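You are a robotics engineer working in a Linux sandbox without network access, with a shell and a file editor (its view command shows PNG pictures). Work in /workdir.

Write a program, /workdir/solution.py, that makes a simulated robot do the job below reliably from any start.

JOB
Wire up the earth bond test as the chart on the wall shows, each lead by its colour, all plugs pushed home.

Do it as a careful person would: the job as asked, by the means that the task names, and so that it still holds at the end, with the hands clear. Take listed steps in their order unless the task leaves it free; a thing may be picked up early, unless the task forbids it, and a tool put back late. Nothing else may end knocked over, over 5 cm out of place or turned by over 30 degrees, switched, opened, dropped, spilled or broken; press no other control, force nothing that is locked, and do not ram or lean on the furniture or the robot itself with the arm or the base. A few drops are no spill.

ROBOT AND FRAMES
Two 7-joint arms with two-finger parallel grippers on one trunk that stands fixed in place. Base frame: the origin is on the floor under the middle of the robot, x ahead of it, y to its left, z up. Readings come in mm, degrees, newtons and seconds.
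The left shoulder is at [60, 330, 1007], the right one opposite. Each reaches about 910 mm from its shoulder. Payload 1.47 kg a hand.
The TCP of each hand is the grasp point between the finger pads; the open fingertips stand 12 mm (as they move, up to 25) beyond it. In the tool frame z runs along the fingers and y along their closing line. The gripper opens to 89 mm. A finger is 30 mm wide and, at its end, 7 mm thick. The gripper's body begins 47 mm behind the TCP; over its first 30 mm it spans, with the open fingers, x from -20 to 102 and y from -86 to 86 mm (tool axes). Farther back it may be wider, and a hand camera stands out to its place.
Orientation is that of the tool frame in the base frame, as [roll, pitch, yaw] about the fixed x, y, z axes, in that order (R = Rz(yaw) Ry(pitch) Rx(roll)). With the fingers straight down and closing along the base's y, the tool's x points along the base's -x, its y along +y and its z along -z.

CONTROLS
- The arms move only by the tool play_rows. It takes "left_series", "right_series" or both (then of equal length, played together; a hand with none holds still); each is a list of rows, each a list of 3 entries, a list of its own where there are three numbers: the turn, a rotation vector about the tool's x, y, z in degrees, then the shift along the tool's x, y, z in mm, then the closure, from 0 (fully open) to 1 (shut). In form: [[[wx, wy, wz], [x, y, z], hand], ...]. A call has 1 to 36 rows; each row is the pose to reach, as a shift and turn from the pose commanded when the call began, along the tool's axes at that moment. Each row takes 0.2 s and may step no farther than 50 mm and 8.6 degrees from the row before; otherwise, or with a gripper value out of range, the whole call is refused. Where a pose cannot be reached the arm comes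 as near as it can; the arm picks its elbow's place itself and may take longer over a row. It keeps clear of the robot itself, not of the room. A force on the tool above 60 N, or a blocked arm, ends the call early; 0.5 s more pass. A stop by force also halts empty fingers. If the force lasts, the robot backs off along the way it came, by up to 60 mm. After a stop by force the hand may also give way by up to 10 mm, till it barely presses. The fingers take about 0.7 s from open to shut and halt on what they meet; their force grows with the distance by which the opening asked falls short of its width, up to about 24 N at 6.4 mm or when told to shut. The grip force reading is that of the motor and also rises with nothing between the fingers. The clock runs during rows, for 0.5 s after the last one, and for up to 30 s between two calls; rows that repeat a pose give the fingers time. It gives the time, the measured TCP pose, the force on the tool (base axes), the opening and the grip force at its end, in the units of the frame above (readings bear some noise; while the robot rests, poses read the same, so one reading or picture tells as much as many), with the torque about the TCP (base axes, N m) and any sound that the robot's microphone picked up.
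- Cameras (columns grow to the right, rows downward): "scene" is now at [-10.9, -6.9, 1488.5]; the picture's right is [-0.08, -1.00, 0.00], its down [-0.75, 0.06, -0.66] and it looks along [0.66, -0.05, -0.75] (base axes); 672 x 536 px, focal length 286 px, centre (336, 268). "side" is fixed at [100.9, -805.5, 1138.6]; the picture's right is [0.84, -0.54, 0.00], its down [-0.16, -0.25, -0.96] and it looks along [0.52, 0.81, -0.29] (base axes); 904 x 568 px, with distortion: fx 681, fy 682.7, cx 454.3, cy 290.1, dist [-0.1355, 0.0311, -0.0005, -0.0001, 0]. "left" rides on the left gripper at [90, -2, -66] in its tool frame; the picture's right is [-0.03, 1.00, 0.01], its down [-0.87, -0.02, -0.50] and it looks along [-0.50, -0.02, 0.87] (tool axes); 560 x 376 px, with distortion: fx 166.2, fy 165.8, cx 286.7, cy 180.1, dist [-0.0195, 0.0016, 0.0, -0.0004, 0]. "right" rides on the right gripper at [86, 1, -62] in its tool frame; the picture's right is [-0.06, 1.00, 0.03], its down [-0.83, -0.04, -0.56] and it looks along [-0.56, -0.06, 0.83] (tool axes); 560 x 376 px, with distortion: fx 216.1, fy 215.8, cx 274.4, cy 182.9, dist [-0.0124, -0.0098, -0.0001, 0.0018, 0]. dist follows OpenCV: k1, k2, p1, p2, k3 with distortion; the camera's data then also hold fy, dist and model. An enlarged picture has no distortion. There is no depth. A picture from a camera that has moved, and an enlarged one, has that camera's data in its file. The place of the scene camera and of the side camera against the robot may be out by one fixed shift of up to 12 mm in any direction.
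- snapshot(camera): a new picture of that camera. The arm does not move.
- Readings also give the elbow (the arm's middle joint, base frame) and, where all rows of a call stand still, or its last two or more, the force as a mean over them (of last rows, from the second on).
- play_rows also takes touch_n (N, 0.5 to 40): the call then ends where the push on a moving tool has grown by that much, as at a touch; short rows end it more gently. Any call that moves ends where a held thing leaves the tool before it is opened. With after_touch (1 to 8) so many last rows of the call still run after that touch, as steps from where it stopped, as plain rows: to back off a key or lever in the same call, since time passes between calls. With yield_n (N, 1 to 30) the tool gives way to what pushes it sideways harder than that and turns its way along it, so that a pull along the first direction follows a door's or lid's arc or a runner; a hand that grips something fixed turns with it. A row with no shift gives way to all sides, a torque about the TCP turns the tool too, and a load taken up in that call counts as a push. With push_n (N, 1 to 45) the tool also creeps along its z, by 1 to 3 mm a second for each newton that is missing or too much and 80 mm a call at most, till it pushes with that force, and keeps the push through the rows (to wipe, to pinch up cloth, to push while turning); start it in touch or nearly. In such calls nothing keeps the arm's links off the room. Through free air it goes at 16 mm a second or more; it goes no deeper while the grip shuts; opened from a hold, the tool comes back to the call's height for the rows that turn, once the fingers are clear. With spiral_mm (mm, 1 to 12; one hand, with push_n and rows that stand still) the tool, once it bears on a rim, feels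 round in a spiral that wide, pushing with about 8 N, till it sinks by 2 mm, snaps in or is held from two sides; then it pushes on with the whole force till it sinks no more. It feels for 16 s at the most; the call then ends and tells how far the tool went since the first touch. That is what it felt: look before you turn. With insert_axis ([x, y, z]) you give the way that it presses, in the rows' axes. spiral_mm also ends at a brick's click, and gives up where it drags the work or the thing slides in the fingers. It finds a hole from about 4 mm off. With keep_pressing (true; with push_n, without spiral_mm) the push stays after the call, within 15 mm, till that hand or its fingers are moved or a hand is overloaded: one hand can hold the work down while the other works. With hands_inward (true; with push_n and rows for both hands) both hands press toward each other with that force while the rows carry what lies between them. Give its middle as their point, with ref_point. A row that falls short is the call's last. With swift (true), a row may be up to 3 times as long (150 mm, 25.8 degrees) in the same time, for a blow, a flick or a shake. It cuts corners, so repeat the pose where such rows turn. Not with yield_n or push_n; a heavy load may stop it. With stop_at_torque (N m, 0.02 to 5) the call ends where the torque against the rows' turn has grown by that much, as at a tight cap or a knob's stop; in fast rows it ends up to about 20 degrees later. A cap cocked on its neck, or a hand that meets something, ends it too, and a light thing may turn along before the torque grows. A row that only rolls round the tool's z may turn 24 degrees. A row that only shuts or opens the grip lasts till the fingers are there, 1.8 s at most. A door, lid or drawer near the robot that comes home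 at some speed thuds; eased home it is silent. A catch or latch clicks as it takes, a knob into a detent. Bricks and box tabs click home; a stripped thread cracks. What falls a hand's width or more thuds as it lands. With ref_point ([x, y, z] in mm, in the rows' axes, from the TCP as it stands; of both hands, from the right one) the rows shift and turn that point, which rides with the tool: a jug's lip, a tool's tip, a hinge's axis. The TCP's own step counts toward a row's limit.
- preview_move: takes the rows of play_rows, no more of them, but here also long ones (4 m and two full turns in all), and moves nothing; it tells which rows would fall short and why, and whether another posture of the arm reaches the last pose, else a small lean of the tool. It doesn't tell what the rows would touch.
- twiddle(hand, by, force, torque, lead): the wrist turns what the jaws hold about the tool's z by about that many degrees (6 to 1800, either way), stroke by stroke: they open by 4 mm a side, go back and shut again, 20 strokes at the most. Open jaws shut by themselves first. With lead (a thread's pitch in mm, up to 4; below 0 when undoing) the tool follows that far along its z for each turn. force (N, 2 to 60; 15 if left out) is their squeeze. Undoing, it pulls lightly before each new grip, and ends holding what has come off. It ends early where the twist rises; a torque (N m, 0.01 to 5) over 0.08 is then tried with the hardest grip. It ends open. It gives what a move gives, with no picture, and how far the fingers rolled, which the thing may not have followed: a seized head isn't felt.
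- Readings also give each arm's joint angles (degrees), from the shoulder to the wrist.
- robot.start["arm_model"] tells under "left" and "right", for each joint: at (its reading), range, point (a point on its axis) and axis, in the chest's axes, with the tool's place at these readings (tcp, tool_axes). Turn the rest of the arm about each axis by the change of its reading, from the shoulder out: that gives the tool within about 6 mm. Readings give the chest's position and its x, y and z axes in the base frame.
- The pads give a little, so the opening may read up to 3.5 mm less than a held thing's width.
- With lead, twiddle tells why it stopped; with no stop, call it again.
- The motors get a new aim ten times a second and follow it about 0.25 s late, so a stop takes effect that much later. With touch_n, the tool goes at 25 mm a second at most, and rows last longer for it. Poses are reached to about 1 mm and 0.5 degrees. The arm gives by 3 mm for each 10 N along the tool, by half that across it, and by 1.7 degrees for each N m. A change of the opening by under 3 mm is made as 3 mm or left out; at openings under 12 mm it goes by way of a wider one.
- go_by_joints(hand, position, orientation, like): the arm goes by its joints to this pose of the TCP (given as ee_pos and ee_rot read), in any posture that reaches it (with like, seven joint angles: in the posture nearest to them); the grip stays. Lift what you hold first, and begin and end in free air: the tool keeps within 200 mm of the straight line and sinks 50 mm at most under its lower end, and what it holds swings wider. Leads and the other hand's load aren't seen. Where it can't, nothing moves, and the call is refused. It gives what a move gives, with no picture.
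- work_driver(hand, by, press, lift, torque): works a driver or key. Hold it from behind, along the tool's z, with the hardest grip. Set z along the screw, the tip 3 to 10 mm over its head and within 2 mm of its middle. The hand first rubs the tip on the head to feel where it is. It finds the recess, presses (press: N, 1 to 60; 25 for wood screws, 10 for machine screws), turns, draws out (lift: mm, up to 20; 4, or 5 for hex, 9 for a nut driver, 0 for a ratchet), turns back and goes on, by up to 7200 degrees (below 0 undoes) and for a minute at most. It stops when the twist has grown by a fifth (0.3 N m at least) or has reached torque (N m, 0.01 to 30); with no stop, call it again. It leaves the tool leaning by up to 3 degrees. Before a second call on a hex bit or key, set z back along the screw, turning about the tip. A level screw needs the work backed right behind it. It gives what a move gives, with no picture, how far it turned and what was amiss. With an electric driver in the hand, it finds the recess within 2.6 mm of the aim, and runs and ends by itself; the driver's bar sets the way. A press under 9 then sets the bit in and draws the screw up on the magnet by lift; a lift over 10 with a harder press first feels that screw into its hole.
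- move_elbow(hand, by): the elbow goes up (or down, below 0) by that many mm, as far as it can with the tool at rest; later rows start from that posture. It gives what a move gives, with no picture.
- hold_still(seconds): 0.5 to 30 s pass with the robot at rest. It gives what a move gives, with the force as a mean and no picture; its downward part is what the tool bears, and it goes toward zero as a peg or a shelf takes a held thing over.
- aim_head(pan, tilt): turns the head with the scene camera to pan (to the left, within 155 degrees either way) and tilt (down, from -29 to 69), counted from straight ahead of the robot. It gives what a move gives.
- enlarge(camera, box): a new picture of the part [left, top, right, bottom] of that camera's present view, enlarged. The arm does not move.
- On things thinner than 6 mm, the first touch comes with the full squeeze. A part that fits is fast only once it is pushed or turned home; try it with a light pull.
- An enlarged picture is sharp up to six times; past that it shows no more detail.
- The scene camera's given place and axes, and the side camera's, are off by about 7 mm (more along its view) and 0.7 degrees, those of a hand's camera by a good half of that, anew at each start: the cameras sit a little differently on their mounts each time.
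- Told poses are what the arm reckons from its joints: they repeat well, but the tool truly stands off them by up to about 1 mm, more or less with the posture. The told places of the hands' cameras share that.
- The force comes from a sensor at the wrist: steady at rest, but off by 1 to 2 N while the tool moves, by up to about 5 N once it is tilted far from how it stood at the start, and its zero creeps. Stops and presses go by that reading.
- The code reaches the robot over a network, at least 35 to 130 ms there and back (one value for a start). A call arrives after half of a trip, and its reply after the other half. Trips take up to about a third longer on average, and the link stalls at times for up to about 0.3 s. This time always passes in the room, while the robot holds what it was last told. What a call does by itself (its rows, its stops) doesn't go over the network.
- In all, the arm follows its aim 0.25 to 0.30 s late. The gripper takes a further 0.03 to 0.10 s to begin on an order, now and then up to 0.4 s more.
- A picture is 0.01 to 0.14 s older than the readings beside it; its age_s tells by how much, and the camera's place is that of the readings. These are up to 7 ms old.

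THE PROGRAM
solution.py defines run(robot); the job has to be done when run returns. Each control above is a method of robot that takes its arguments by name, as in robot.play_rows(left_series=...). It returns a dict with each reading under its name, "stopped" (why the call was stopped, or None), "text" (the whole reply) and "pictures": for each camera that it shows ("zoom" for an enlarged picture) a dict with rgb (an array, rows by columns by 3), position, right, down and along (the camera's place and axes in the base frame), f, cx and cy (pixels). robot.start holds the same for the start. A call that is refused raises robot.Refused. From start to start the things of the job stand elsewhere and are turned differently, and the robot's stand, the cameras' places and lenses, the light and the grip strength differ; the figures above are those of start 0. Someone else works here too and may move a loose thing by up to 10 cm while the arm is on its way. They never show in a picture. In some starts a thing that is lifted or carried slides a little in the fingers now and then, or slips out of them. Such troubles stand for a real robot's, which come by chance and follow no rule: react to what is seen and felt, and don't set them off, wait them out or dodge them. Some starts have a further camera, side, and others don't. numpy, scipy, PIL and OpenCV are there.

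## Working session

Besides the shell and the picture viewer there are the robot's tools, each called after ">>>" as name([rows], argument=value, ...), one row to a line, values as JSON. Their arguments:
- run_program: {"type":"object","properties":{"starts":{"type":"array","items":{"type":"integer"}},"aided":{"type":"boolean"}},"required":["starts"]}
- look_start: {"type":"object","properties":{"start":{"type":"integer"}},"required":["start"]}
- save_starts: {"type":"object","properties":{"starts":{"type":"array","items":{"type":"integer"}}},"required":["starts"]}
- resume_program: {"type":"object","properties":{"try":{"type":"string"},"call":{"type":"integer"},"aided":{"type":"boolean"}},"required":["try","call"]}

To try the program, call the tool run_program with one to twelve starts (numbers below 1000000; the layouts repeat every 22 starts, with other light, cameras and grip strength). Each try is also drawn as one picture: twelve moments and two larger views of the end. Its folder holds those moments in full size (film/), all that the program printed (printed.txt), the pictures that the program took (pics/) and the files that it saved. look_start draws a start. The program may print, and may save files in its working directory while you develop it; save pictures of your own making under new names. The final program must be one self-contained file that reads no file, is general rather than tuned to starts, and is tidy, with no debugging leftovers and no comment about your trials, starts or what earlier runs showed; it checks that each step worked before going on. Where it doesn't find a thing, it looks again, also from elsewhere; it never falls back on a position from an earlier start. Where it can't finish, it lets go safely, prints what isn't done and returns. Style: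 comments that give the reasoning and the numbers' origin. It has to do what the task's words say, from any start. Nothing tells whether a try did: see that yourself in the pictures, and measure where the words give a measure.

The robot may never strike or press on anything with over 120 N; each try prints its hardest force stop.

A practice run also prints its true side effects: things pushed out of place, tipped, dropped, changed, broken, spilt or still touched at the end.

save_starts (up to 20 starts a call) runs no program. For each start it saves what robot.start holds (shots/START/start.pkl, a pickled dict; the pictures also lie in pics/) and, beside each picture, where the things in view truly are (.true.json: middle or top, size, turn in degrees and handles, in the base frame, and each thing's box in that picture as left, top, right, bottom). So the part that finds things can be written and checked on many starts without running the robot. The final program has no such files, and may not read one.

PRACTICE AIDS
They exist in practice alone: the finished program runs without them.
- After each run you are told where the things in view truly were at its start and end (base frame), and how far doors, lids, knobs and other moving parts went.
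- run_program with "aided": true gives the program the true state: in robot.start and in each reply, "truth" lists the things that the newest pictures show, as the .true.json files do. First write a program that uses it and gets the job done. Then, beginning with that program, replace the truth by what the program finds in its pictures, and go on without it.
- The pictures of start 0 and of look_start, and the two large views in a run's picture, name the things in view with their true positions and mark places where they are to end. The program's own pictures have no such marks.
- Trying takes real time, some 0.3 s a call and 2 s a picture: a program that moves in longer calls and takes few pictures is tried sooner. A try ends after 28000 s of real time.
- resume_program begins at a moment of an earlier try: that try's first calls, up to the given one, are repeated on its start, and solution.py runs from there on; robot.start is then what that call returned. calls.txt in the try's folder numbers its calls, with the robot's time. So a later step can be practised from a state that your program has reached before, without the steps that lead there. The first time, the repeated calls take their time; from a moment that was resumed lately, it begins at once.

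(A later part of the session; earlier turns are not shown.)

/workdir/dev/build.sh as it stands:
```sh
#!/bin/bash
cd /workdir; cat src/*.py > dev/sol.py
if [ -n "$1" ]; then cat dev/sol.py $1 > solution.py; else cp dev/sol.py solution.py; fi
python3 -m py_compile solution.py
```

>>> run_program(starts=[3304,3315], aided=true)

```text
start 3304: the program ran to its end; ended at 1059 s after 603 calls; force stops 0; side effects: none; picture: runs/039_start3304/film.png
truly, at the start (base frame, mm): green lead middle [357.0, 411.0, 741.0]; green plug middle [439.0, 481.0, 744.0], turned -64.0 degrees; green plug middle [463.0, 431.0, 744.0], turned -64.0 degrees; red lead middle [361.0, 340.0, 743.0]; red plug middle [477.0, 387.0, 745.0], turned -113.0 degrees; red plug middle [456.0, 290.0, 744.0], turned -91.0 degrees; black lead middle [430.0, 213.0, 741.0]; black plug middle [553.0, 245.0, 744.0], turned -84.0 degrees; black plug middle [512.0, 145.0, 744.0], turned -125.0 degrees; yellow lead middle [459.0, -61.0, 741.0]; yellow plug middle [577.0, -22.0, 744.0], turned -86.0 degrees; yellow plug middle [546.0, -82.0, 744.0], turned -78.0 degrees; blue lead middle [464.0, -253.0, 741.0]; blue plug middle [507.0, -138.0, 744.0], turned -27.0 degrees; blue plug middle [592.0, -247.0, 744.0], turned -78.0 degrees
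truly, at the end (base frame, mm): green lead middle [475.0, 278.0, 757.0]; green plug middle [571.0, 365.0, 781.0], turned -87.0 degrees; green plug middle [580.0, 201.0, 781.0], turned -87.0 degrees; red lead middle [482.0, 207.0, 757.0]; red plug middle [573.0, 325.0, 781.0], turned -87.0 degrees; red plug middle [584.0, 121.0, 781.0], turned -87.0 degrees; black lead middle [486.0, 176.0, 754.0]; black plug middle [576.0, 285.0, 781.0], turned -87.0 degrees; black plug middle [587.0, 81.0, 781.0], turned -87.0 degrees; yellow lead middle [491.0, 55.0, 755.0]; yellow plug middle [582.0, 160.0, 781.0], turned -86.0 degrees; yellow plug middle [593.0, -44.0, 781.0], turned -87.0 degrees; blue lead middle [490.0, -24.0, 756.0]; blue plug middle [589.0, 41.0, 781.0], turned -87.0 degrees; blue plug middle [595.0, -84.0, 782.0], turned -87.0 degrees; round brush middle [395.0, -588.0, 788.0], turned -67.0 degrees
All five leads are plugged in as the chart shows.
seated 10 maps 19

start 3315: the program ran to its end; ended at 1174 s after 675 calls; force stops 0; side effects: none; picture: runs/039_start3315/film.png
truly, at the start (base frame, mm): green lead middle [406.0, 421.0, 749.0]; green plug middle [516.0, 407.0, 754.0], turned -108.0 degrees; green plug middle [494.0, 375.0, 754.0], turned -105.0 degrees; red lead middle [525.0, 202.0, 750.0]; red plug middle [613.0, 254.0, 754.0], turned -59.0 degrees; red plug middle [630.0, 185.0, 754.0], turned -107.0 degrees; black lead middle [561.0, 17.0, 750.0]; black plug middle [681.0, 32.0, 754.0], turned -96.0 degrees; black plug middle [648.0, -55.0, 754.0], turned -114.0 degrees; yellow lead middle [437.0, -15.0, 749.0]; yellow plug middle [543.0, 28.0, 754.0], turned -77.0 degrees; yellow plug middle [542.0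, -66.0, 754.0], turned -95.0 degrees; blue lead middle [603.0, -271.0, 750.0]; blue plug middle [678.0, -202.0, 754.0], turned -75.0 degrees; blue plug middle [734.0, -291.0, 754.0], turned -88.0 degrees
truly, at the end (base frame, mm): green lead middle [585.0, 243.0, 766.0]; green plug middle [680.0, 334.0, 791.0], turned -86.0 degrees; green plug middle [692.0, 170.0, 790.0], turned -86.0 degrees; red lead middle [597.0, 183.0, 764.0]; red plug middle [683.0, 294.0, 791.0], turned -86.0 degrees; red plug middle [698.0, 90.0, 790.0], turned -86.0 degrees; black lead middle [596.0, 142.0, 765.0]; black plug middle [686.0, 254.0, 791.0], turned -86.0 degrees; black plug middle [701.0, 50.0, 791.0], turned -87.0 degrees; yellow lead middle [606.0, 23.0, 765.0]; yellow plug middle [695.0, 129.0, 790.0], turned -85.0 degrees; yellow plug middle [709.0, -75.0, 791.0], turned -86.0 degrees; blue lead middle [605.0, -54.0, 767.0]; blue plug middle [703.0, 10.0, 790.0], turned -86.0 degrees; blue plug middle [712.0, -115.0, 791.0], turned -86.0 degrees; round brush middle [509.0, -595.0, 803.0], turned -76.0 degrees
All five leads are plugged in as the chart shows.
seated 10 maps 19
```

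```bash
cd /workdir; dev/build.sh; for s in 3304 3315; do sed -n '/DRAWN 0/,$p' runs/039_start$s/log.txt | grep -E "DRAWN|DEPTHS|FINISH|END|TROUBLE" | cut -c1-110; echo; done; md5sum solution.py; grep -nE "debugging|pickle|open\(|truth|_log" solution.py; awk 'length>120' solution.py | wc -l; cp -r src src_v6
```

```text
[377 709s] DRAWN 0 1.6 [ 5.4 -3.2  0.1]
[397 739s] DRAWN 2 1.6 [4.6 0.2 0.2]
[421 776s] DRAWN 6 1.8 [ 4.2 -0.2  0.2]
[445 812s] DRAWN 8 1.8 [ 4.5 -0.1  0.4]
[456 832s] DEPTHS -1.5
[456 832s] FINISH (0, 'green')
[484 872s] DEPTHS 0.5 -0.25 -1.5
[484 872s] FINISH (2, 'black')
[520 927s] DEPTHS 0.75 -0.25 0.0 -0.25 -0.25 0.0 -2.0
[520 927s] FINISH (6, 'black')
[562 993s] DEPTHS 0.5 -0.25 -0.25 0.5 0.0 0.0 0.25 0.5 -1.5
[562 993s] FINISH (8, 'yellow')
[603 1059s] DEPTHS 0.5 -0.25 -0.25 -0.25 0.0 0.0 0.0 0.5 0.0 0.0
[603 1059s] END -1.2 -0.6 -1.2 -0.7 -0.3 0.3 -0.7 -0.2 0.2 -0.2

[452 810s] DRAWN 0 1.6 [6.4 0.  0. ]
[475 845s] DRAWN 2 1.6 [ 6.1  1.7 -0.3]
[497 879s] DRAWN 6 1.5 [ 4.8 -1.6 -0.2]
[518 913s] DRAWN 8 1.4 [ 5.9  0.9 -1. ]
[529 936s] DEPTHS -1.75
[529 936s] FINISH (0, 'green')
[559 981s] DEPTHS 0.5 -0.25 -1.75
[559 981s] FINISH (2, 'black')
[596 1040s] DEPTHS 0.75 0.0 0.5 0.5 0.0 0.0 -2.25
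[596 1040s] FINISH (6, 'black')
[636 1108s] DEPTHS 0.5 -0.25 -0.5 0.0 0.0 -0.25 -0.25 0.0 -1.0
[636 1108s] FINISH (8, 'yellow')
[675 1174s] DEPTHS 0.75 0.0 -0.25 0.0 -0.25 -0.25 -0.5 0.0 0.25 0.25
[675 1174s] END 1.7 1.1 1.7 0.9 1.6 0.8 0.9 -0.8 -0.2 -0.9

98f7d0413d885cb575facea4b8ebd2f7  solution.py
0
```

>>> run_program(starts=[4400,4401,4402,4403,4404,4405,4406,4407,4408,4409,4410])

```text
start 4400: the program ran to its end; ended at 784 s after 426 calls; force stops 0; side effects: none; picture: runs/040_start4400/film.png
truly, at the start (base frame, mm): green lead middle [529.0, 267.0, 745.0]; green plug middle [632.0, 310.0, 749.0], turned -88.0 degrees; green plug middle [634.0, 248.0, 749.0], turned -74.0 degrees; red lead middle [476.0, 23.0, 747.0]; red plug middle [565.0, 113.0, 749.0], turned -56.0 degrees; red plug middle [564.0, 25.0, 749.0], turned -77.0 degrees; black lead middle [462.0, -78.0, 746.0]; black plug middle [523.0, -85.0, 749.0], turned -132.0 degrees; black plug middle [576.0, -157.0, 749.0], turned -116.0 degrees; yellow lead middle [470.0, -253.0, 745.0]; yellow plug middle [599.0, -282.0, 749.0], turned -116.0 degrees; yellow plug middle [523.0, -325.0, 749.0], turned -105.0 degrees; blue lead middle [548.0, -408.0, 745.0]; blue plug middle [683.0, -395.0, 749.0], turned -96.0 degrees; blue plug middle [619.0, -447.0, 749.0], turned -90.0 degrees
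truly, at the end (base frame, mm): green lead middle [579.0, 80.0, 762.0]; green plug middle [682.0, 163.0, 786.0], turned -90.0 degrees; green plug middle [681.0, -2.0, 786.0], turned -90.0 degrees; red lead middle [583.0, 28.0, 761.0]; red plug middle [682.0, 123.0, 786.0], turned -90.0 degrees; red plug middle [681.0, -82.0, 786.0], turned -91.0 degrees; black lead middle [584.0, -30.0, 762.0]; black plug middle [681.0, 83.0, 786.0], turned -90.0 degrees; black plug middle [680.0, -122.0, 786.0], turned -91.0 degrees; yellow lead middle [583.0, -141.0, 762.0]; yellow plug middle [681.0, -42.0, 786.0], turned -90.0 degrees; yellow plug middle [680.0, -247.0, 786.0], turned -90.0 degrees; blue lead middle [577.0, -224.0, 762.0]; blue plug middle [680.0, -162.0, 786.0], turned -90.0 degrees; blue plug middle [679.0, -287.0, 786.0], turned -90.0 degrees; round brush middle [441.0, -676.0, 793.0], turned -44.0 degrees
All five leads are plugged in as the chart shows.

start 4401: the program ran to its end; ended at 1144 s after 582 calls; force stops 0; side effects: none; picture: runs/040_start4401/film.png
truly, at the start (base frame, mm): green lead middle [447.0, 297.0, 734.0]; green plug middle [488.0, 260.0, 738.0], turned -159.0 degrees; green plug middle [551.0, 220.0, 738.0], turned -106.0 degrees; red lead middle [518.0, 34.0, 735.0]; red plug middle [612.0, 66.0, 738.0], turned -83.0 degrees; red plug middle [628.0, 40.0, 738.0], turned -75.0 degrees; black lead middle [568.0, -37.0, 736.0]; black plug middle [632.0, -51.0, 738.0], turned -137.0 degrees; black plug middle [682.0, -117.0, 738.0], turned -129.0 degrees; yellow lead middle [513.0, -136.0, 735.0]; yellow plug middle [631.0, -134.0, 738.0], turned -63.0 degrees; yellow plug middle [577.0, -210.0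, 738.0], turned -136.0 degrees; blue lead middle [657.0, -445.0, 734.0]; blue plug middle [705.0, -335.0, 738.0], turned -30.0 degrees; blue plug middle [747.0, -393.0, 738.0], turned -31.0 degrees
truly, at the end (base frame, mm): green lead middle [555.0, 153.0, 750.0]; green plug middle [649.0, 228.0, 775.0], turned -84.0 degrees; green plug middle [666.0, 64.0, 775.0], turned -84.0 degrees; red lead middle [569.0, 76.0, 747.0]; red plug middle [653.0, 189.0, 775.0], turned -84.0 degrees; red plug middle [675.0, -15.0, 775.0], turned -84.0 degrees; black lead middle [573.0, 35.0, 751.0]; black plug middle [657.0, 149.0, 775.0], turned -84.0 degrees; black plug middle [679.0, -55.0, 775.0], turned -84.0 degrees; yellow lead middle [587.0, -80.0, 750.0]; yellow plug middle [670.0, 24.0, 775.0], turned -83.0 degrees; yellow plug middle [692.0, -179.0, 775.0], turned -84.0 degrees; blue lead middle [587.0, -160.0, 751.0]; blue plug middle [683.0, -95.0, 775.0], turned -84.0 degrees; blue plug middle [697.0, -219.0, 775.0], turned -83.0 degrees; card cover middle [447.0, 695.0, 746.0], turned -100.0 degrees
Trying again: the pin didn't find the hole.
All five leads are plugged in as the chart shows.

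start 4402: the program ran to its end; ended at 741 s after 410 calls; force stops 0; side effects: none; picture: runs/040_start4402/film.png
truly, at the start (base frame, mm): green lead middle [423.0, 368.0, 745.0]; green plug middle [549.0, 371.0, 748.0], turned -102.0 degrees; green plug middle [490.0, 275.0, 748.0], turned -132.0 degrees; red lead middle [379.0, 124.0, 746.0]; red plug middle [413.0, 210.0, 748.0], turned -13.0 degrees; red plug middle [450.0, 208.0, 748.0], turned -39.0 degrees; black lead middle [420.0, 107.0, 745.0]; black plug middle [483.0, 138.0, 748.0], turned -73.0 degrees; black plug middle [554.0, 123.0, 748.0], turned -86.0 degrees; yellow lead middle [414.0, -123.0, 745.0]; yellow plug middle [498.0, -49.0, 748.0], turned -49.0 degrees; yellow plug middle [515.0, -106.0, 748.0], turned -63.0 degrees; blue lead middle [512.0, -218.0, 745.0]; blue plug middle [578.0, -229.0, 748.0], turned -123.0 degrees; blue plug middle [639.0, -266.0, 748.0], turned -108.0 degrees
truly, at the end (base frame, mm): green lead middle [507.0, 246.0, 761.0]; green plug middle [603.0, 335.0, 786.0], turned -87.0 degrees; green plug middle [613.0, 170.0, 785.0], turned -87.0 degrees; red lead middle [515.0, 187.0, 759.0]; red plug middle [606.0, 295.0, 785.0], turned -87.0 degrees; red plug middle [617.0, 91.0, 785.0], turned -87.0 degrees; black lead middle [518.0, 149.0, 760.0]; black plug middle [608.0, 255.0, 785.0], turned -87.0 degrees; black plug middle [620.0, 51.0, 785.0], turned -87.0 degrees; yellow lead middle [524.0, 26.0, 760.0]; yellow plug middle [615.0, 130.0, 785.0], turned -86.0 degrees; yellow plug middle [627.0, -74.0, 785.0], turned -87.0 degrees; blue lead middle [523.0, -57.0, 761.0]; blue plug middle [622.0, 11.0, 785.0], turned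 -87.0 degrees; blue plug middle [629.0, -114.0, 785.0], turned -87.0 degrees; round brush middle [409.0, -528.0, 792.0], turned -147.0 degrees
All five leads are plugged in as the chart shows.

start 4403: the program ran to its end; ended at 948 s after 514 calls; force stops 0; side effects: none; picture: runs/040_start4403/film.png
truly, at the start (base frame, mm): green lead middle [444.0, 285.0, 750.0]; green plug middle [552.0, 359.0, 754.0], turned -73.0 degrees; green plug middle [522.0, 264.0, 754.0], turned -43.0 degrees; red lead middle [498.0, 145.0, 756.0]; red plug middle [525.0, 87.0, 754.0], turned -170.0 degrees; red plug middle [591.0, 65.0, 755.0], turned -132.0 degrees; black lead middle [461.0, -75.0, 750.0]; black plug middle [551.0, -14.0, 754.0], turned -71.0 degrees; black plug middle [569.0, -67.0, 754.0], turned -71.0 degrees; yellow lead middle [378.0, -53.0, 751.0]; yellow plug middle [444.0, -63.0, 754.0], turned -144.0 degrees; yellow plug middle [482.0, -93.0, 754.0], turned -83.0 degrees; blue lead middle [508.0, -276.0, 750.0]; blue plug middle [568.0, -318.0, 754.0], turned -157.0 degrees; blue plug middle [575.0, -392.0, 754.0], turned -151.0 degrees
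truly, at the end (base frame, mm): green lead middle [499.0, 147.0, 768.0]; green plug middle [594.0, 228.0, 791.0], turned -87.0 degrees; green plug middle [603.0, 64.0, 791.0], turned -87.0 degrees; red lead middle [533.0, 77.0, 782.0]; red plug middle [597.0, 188.0, 791.0], turned -87.0 degrees; red plug middle [608.0, -16.0, 791.0], turned 93.0 degrees; black lead middle [509.0, 40.0, 766.0]; black plug middle [599.0, 148.0, 791.0], turned -87.0 degrees; black plug middle [610.0, -56.0, 791.0], turned -87.0 degrees; yellow lead middle [518.0, -87.0, 764.0]; yellow plug middle [606.0, 23.0, 791.0], turned -86.0 degrees; yellow plug middle [618.0, -181.0, 791.0], turned -87.0 degrees; blue lead middle [514.0, -168.0, 766.0]; blue plug middle [613.0, -96.0, 791.0], turned -87.0 degrees; blue plug middle [620.0, -221.0, 790.0], turned -87.0 degrees; round brush middle [398.0, -632.0, 797.0], turned -87.0 degrees
Trying again: something is under the fingers.
Trying again: the fingers shut to 0.0 mm.
All five leads are plugged in as the chart shows.

start 4404: the program ran to its end; ended at 726 s after 372 calls; force stops 0; side effects: none; picture: runs/040_start4404/film.png
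truly, at the start (base frame, mm): green lead middle [357.0, 411.0, 741.0]; green plug middle [439.0, 481.0, 744.0], turned -64.0 degrees; green plug middle [463.0, 431.0, 744.0], turned -64.0 degrees; red lead middle [361.0, 340.0, 743.0]; red plug middle [476.0, 386.0, 745.0], turned -114.0 degrees; red plug middle [456.0, 290.0, 744.0], turned -91.0 degrees; black lead middle [431.0, 220.0, 741.0]; black plug middle [556.0, 247.0, 744.0], turned -84.0 degrees; black plug middle [505.0, 146.0, 744.0], turned -135.0 degrees; yellow lead middle [459.0, -61.0, 741.0]; yellow plug middle [578.0, -22.0, 744.0], turned -88.0 degrees; yellow plug middle [546.0, -82.0, 744.0], turned -78.0 degrees; blue lead middle [465.0, -252.0, 741.0]; blue plug middle [507.0, -139.0, 744.0], turned -23.0 degrees; blue plug middle [592.0, -248.0, 744.0], turned -85.0 degrees
truly, at the end (base frame, mm): green lead middle [475.0, 276.0, 757.0]; green plug middle [571.0, 365.0, 781.0], turned -87.0 degrees; green plug middle [580.0, 201.0, 781.0], turned -87.0 degrees; red lead middle [482.0, 207.0, 758.0]; red plug middle [573.0, 325.0, 781.0], turned -87.0 degrees; red plug middle [584.0, 121.0, 781.0], turned -87.0 degrees; black lead middle [486.0, 175.0, 754.0]; black plug middle [575.0, 285.0, 781.0], turned -87.0 degrees; black plug middle [587.0, 81.0, 781.0], turned -87.0 degrees; yellow lead middle [491.0, 52.0, 756.0]; yellow plug middle [582.0, 160.0, 781.0], turned -87.0 degrees; yellow plug middle [593.0, -44.0, 781.0], turned -87.0 degrees; blue lead middle [489.0, -26.0, 757.0]; blue plug middle [589.0, 41.0, 781.0], turned -87.0 degrees; blue plug middle [595.0, -84.0, 781.0], turned -87.0 degrees; round brush middle [395.0, -588.0, 788.0], turned -67.0 degrees
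All five leads are plugged in as the chart shows.

start 4405: the program ran to its end; ended at 783 s after 458 calls; force stops 0; side effects: none; picture: runs/040_start4405/film.png
truly, at the start (base frame, mm): green lead middle [464.0, 327.0, 752.0]; green plug middle [562.0, 307.0, 756.0], turned -97.0 degrees; green plug middle [550.0, 280.0, 756.0], turned -103.0 degrees; red lead middle [482.0, 161.0, 752.0]; red plug middle [593.0, 147.0, 756.0], turned -133.0 degrees; red plug middle [563.0, 85.0, 756.0], turned -107.0 degrees; black lead middle [361.0, 3.0, 753.0]; black plug middle [475.0, 9.0, 756.0], turned -112.0 degrees; black plug middle [440.0, -12.0, 756.0], turned -74.0 degrees; yellow lead middle [352.0, -94.0, 753.0]; yellow plug middle [436.0, -155.0, 756.0], turned -125.0 degrees; yellow plug middle [402.0, -180.0, 756.0], turned -127.0 degrees; blue lead middle [342.0, -297.0, 752.0]; blue plug middle [481.0, -263.0, 756.0], turned -105.0 degrees; blue plug middle [410.0, -376.0, 756.0], turned -108.0 degrees; card cover middle [437.0, 706.0, 764.0], turned -104.0 degrees
truly, at the end (base frame, mm): green lead middle [504.0, 161.0, 769.0]; green plug middle [610.0, 232.0, 793.0], turned -94.0 degrees; green plug middle [597.0, 68.0, 792.0], turned -95.0 degrees; red lead middle [505.0, 110.0, 764.0]; red plug middle [607.0, 193.0, 792.0], turned -94.0 degrees; red plug middle [591.0, -12.0, 792.0], turned -95.0 degrees; black lead middle [505.0, 76.0, 767.0]; black plug middle [604.0, 153.0, 792.0], turned -94.0 degrees; black plug middle [588.0, -52.0, 792.0], turned -95.0 degrees; yellow lead middle [492.0, -57.0, 769.0]; yellow plug middle [594.0, 28.0, 793.0], turned -94.0 degrees; yellow plug middle [578.0, -176.0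, 792.0], turned -95.0 degrees; blue lead middle [477.0, -156.0, 769.0]; blue plug middle [585.0, -92.0, 793.0], turned -94.0 degrees; blue plug middle [575.0, -216.0, 792.0], turned -94.0 degrees; cleaner bottle middle [421.0, -571.0, 803.0], turned -59.0 degrees
All five leads are plugged in as the chart shows.

start 4406: the program ran to its end; ended at 716 s after 379 calls; force stops 0; side effects: none; picture: runs/040_start4406/film.png
truly, at the start (base frame, mm): green lead middle [399.0, 290.0, 742.0]; green plug middle [488.0, 368.0, 745.0], turned -75.0 degrees; green plug middle [522.0, 253.0, 745.0], turned -76.0 degrees; red lead middle [467.0, 47.0, 742.0]; red plug middle [566.0, 91.0, 745.0], turned -81.0 degrees; red plug middle [574.0, 35.0, 746.0], turned -80.0 degrees; black lead middle [506.0, -39.0, 743.0]; black plug middle [608.0, -3.0, 745.0], turned -86.0 degrees; black plug middle [612.0, -59.0, 745.0], turned -86.0 degrees; yellow lead middle [486.0, -277.0, 742.0]; yellow plug middle [592.0, -201.0, 745.0], turned -58.0 degrees; yellow plug middle [544.0, -271.0, 745.0], turned -45.0 degrees; blue lead middle [464.0, -422.0, 742.0]; blue plug middle [569.0, -363.0, 745.0], turned -72.0 degrees; blue plug middle [536.0, -417.0, 745.0], turned -52.0 degrees
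truly, at the end (base frame, mm): green lead middle [557.0, 136.0, 758.0]; green plug middle [656.0, 218.0, 782.0], turned -87.0 degrees; green plug middle [664.0, 53.0, 782.0], turned -88.0 degrees; red lead middle [567.0, 78.0, 756.0]; red plug middle [658.0, 178.0, 782.0], turned -87.0 degrees; red plug middle [668.0, -27.0, 782.0], turned -88.0 degrees; black lead middle [567.0, 32.0, 757.0]; black plug middle [660.0, 138.0, 782.0], turned -87.0 degrees; black plug middle [669.0, -67.0, 782.0], turned -88.0 degrees; yellow lead middle [579.0, -100.0, 758.0]; yellow plug middle [666.0, 13.0, 782.0], turned -87.0 degrees; yellow plug middle [675.0, -192.0, 783.0], turned -87.0 degrees; blue lead middle [580.0, -168.0, 759.0]; blue plug middle [671.0, -107.0, 782.0], turned -87.0 degrees; blue plug middle [677.0, -232.0, 783.0], turned -87.0 degrees; round brush middle [519.0, -721.0, 793.0], turned -32.0 degrees
All five leads are plugged in as the chart shows.

start 4407: the program ran to its end; ended at 770 s after 432 calls; force stops 0; side effects: none; picture: runs/040_start4407/film.png
truly, at the start (base frame, mm): green lead middle [395.0, 210.0, 748.0]; green plug middle [487.0, 291.0, 752.0], turned -51.0 degrees; green plug middle [501.0, 166.0, 752.0], turned -78.0 degrees; red lead middle [430.0, -18.0, 748.0]; red plug middle [524.0, 31.0, 752.0], turned -58.0 degrees; red plug middle [510.0, -41.0, 752.0], turned -125.0 degrees; black lead middle [377.0, -135.0, 750.0]; black plug middle [491.0, -103.0, 752.0], turned -98.0 degrees; black plug middle [463.0, -128.0, 752.0], turned -70.0 degrees; yellow lead middle [406.0, -227.0, 750.0]; yellow plug middle [512.0, -205.0, 752.0], turned -93.0 degrees; yellow plug middle [509.0, -261.0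, 752.0], turned -93.0 degrees; blue lead middle [387.0, -410.0, 748.0]; blue plug middle [472.0, -382.0, 752.0], turned -100.0 degrees; blue plug middle [510.0, -455.0, 752.0], turned -96.0 degrees
truly, at the end (base frame, mm): green lead middle [521.0, 77.0, 763.0]; green plug middle [623.0, 142.0, 789.0], turned -94.0 degrees; green plug middle [611.0, -22.0, 789.0], turned -94.0 degrees; red lead middle [522.0, 5.0, 761.0]; red plug middle [620.0, 102.0, 789.0], turned -94.0 degrees; red plug middle [606.0, -102.0, 789.0], turned -94.0 degrees; black lead middle [524.0, -13.0, 768.0]; black plug middle [617.0, 62.0, 789.0], turned -94.0 degrees; black plug middle [603.0, -142.0, 789.0], turned -95.0 degrees; yellow lead middle [507.0, -144.0, 766.0]; yellow plug middle [609.0, -62.0, 789.0], turned -93.0 degrees; yellow plug middle [594.0, -267.0, 789.0], turned -94.0 degrees; blue lead middle [494.0, -237.0, 765.0]; blue plug middle [600.0, -182.0, 789.0], turned -94.0 degrees; blue plug middle [592.0, -307.0, 789.0], turned -93.0 degrees; round brush middle [316.0, -733.0, 795.0], turned -71.0 degrees
All five leads are plugged in as the chart shows.

start 4408: the program ran to its end; ended at 892 s after 496 calls; force stops 0; side effects: none; picture: runs/040_start4408/film.png
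truly, at the start (base frame, mm): green lead middle [389.0, 228.0, 738.0]; green plug middle [446.0, 320.0, 740.0], turned -53.0 degrees; green plug middle [492.0, 259.0, 740.0], turned -36.0 degrees; red lead middle [461.0, 161.0, 738.0]; red plug middle [558.0, 204.0, 740.0], turned -96.0 degrees; red plug middle [558.0, 162.0, 740.0], turned -44.0 degrees; black lead middle [423.0, -17.0, 737.0]; black plug middle [497.0, 61.0, 740.0], turned -69.0 degrees; black plug middle [530.0, -8.0, 740.0], turned -52.0 degrees; yellow lead middle [457.0, -176.0, 737.0]; yellow plug middle [546.0, -114.0, 740.0], turned -57.0 degrees; yellow plug middle [553.0, -148.0, 740.0], turned -66.0 degrees; blue lead middle [502.0, -288.0, 737.0]; blue plug middle [605.0, -253.0, 740.0], turned -89.0 degrees; blue plug middle [612.0, -329.0, 740.0], turned -112.0 degrees
truly, at the end (base frame, mm): green lead middle [524.0, 230.0, 754.0]; green plug middle [620.0, 329.0, 778.0], turned -89.0 degrees; green plug middle [624.0, 164.0, 777.0], turned -89.0 degrees; red lead middle [526.0, 190.0, 752.0]; red plug middle [621.0, 289.0, 777.0], turned -88.0 degrees; red plug middle [626.0, 84.0, 777.0], turned -89.0 degrees; black lead middle [530.0, 142.0, 757.0]; black plug middle [627.0, 44.0, 777.0], turned 91.0 degrees; black plug middle [622.0, 249.0, 777.0], turned 92.0 degrees; yellow lead middle [530.0, 23.0, 754.0]; yellow plug middle [625.0, 124.0, 777.0], turned -88.0 degrees; yellow plug middle [631.0, -81.0, 777.0], turned -89.0 degrees; blue lead middle [526.0, -64.0, 754.0]; blue plug middle [628.0, 4.0, 777.0], turned -88.0 degrees; blue plug middle [632.0, -121.0, 778.0], turned -88.0 degrees; round brush middle [428.0, -522.0, 785.0], turned -49.0 degrees
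All five leads are plugged in as the chart shows.

start 4409: the program ran to its end; ended at 679 s after 378 calls; force stops 0; side effects: none; picture: runs/040_start4409/film.png
truly, at the start (base frame, mm): green lead middle [452.0, 518.0, 734.0]; green plug middle [547.0, 536.0, 738.0], turned -139.0 degrees; green plug middle [546.0, 463.0, 738.0], turned -93.0 degrees; red lead middle [517.0, 247.0, 734.0]; red plug middle [576.0, 376.0, 738.0], turned -32.0 degrees; red plug middle [627.0, 242.0, 738.0], turned -53.0 degrees; black lead middle [496.0, 197.0, 736.0]; black plug middle [598.0, 109.0, 738.0], turned -132.0 degrees; black plug middle [510.0, 116.0, 738.0], turned -166.0 degrees; yellow lead middle [534.0, -36.0, 734.0]; yellow plug middle [646.0, -44.0, 738.0], turned -111.0 degrees; yellow plug middle [618.0, -107.0, 738.0], turned -102.0 degrees; blue lead middle [429.0, -262.0, 731.0]; blue plug middle [505.0, -159.0, 738.0], turned -56.0 degrees; blue plug middle [518.0, -242.0, 738.0], turned -48.0 degrees
truly, at the end (base frame, mm): green lead middle [571.0, 252.0, 751.0]; green plug middle [659.0, 357.0, 775.0], turned -85.0 degrees; green plug middle [674.0, 192.0, 775.0], turned -85.0 degrees; red lead middle [576.0, 208.0, 750.0]; red plug middle [663.0, 317.0, 775.0], turned -84.0 degrees; red plug middle [682.0, 113.0, 775.0], turned -85.0 degrees; black lead middle [580.0, 164.0, 749.0]; black plug middle [666.0, 277.0, 775.0], turned -84.0 degrees; black plug middle [686.0, 73.0, 775.0], turned -85.0 degrees; yellow lead middle [590.0, 46.0, 751.0]; yellow plug middle [678.0, 152.0, 775.0], turned -84.0 degrees; yellow plug middle [698.0, -52.0, 775.0], turned -85.0 degrees; blue lead middle [596.0, -43.0,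 751.0]; blue plug middle [690.0, 33.0, 775.0], turned -84.0 degrees; blue plug middle [701.0, -92.0, 775.0], turned -84.0 degrees; round brush middle [499.0, -548.0, 787.0], turned -87.0 degrees
All five leads are plugged in as the chart shows.

start 4410: the program ran to its end; ended at 745 s after 379 calls; force stops 0; side effects: none; picture: runs/040_start4410/film.png
truly, at the start (base frame, mm): green lead middle [490.0, 509.0, 744.0]; green plug middle [557.0, 578.0, 747.0], turned -73.0 degrees; green plug middle [603.0, 541.0, 747.0], turned -40.0 degrees; red lead middle [536.0, 392.0, 745.0]; red plug middle [640.0, 445.0, 747.0], turned -101.0 degrees; red plug middle [646.0, 327.0, 747.0], turned -104.0 degrees; black lead middle [557.0, 47.0, 744.0]; black plug middle [631.0, 74.0, 747.0], turned -98.0 degrees; black plug middle [676.0, 57.0, 747.0], turned -76.0 degrees; yellow lead middle [447.0, 103.0, 743.0]; yellow plug middle [560.0, 165.0, 747.0], turned -56.0 degrees; yellow plug middle [534.0, 74.0, 747.0], turned -86.0 degrees; blue lead middle [647.0, -221.0, 744.0]; blue plug middle [732.0, -163.0, 747.0], turned -86.0 degrees; blue plug middle [763.0, -222.0, 747.0], turned -64.0 degrees
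truly, at the end (base frame, mm): green lead middle [585.0, 330.0, 760.0]; green plug middle [677.0, 419.0, 784.0], turned -83.0 degrees; green plug middle [697.0, 255.0, 784.0], turned -83.0 degrees; red lead middle [598.0, 260.0, 761.0]; red plug middle [682.0, 379.0, 784.0], turned -83.0 degrees; red plug middle [706.0, 175.0, 784.0], turned -84.0 degrees; black lead middle [603.0, 241.0, 760.0]; black plug middle [687.0, 339.0, 784.0], turned -83.0 degrees; black plug middle [710.0, 136.0, 784.0], turned -63.0 degrees; yellow lead middle [618.0, 104.0, 758.0]; yellow plug middle [701.0, 215.0, 784.0], turned -83.0 degrees; yellow plug middle [725.0, 12.0, 784.0], turned -84.0 degrees; blue lead middle [619.0, 21.0, 760.0]; blue plug middle [715.0, 96.0, 784.0], turned -83.0 degrees; blue plug middle [729.0, -28.0, 784.0], turned -83.0 degrees; round brush middle [585.0, -557.0, 795.0], turned -65.0 degrees
All five leads are plugged in as the chart shows.
```

```bash
cd /workdir && md5sum solution.py && wc solution.py && ls && ls -d */ | head -50
```

```text
98f7d0413d885cb575facea4b8ebd2f7  solution.py
 1829 11074 90477 solution.py
__pycache__
dev
exp
pics
runs
shots
solution.py
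src
src_v1
src_v2
src_v3
src_v4
src_v5
src_v6
start0
view
__pycache__/
dev/
exp/
pics/
runs/
shots/
src/
src_v1/
src_v2/
src_v3/
src_v4/
src_v5/
src_v6/
start0/
view/
```

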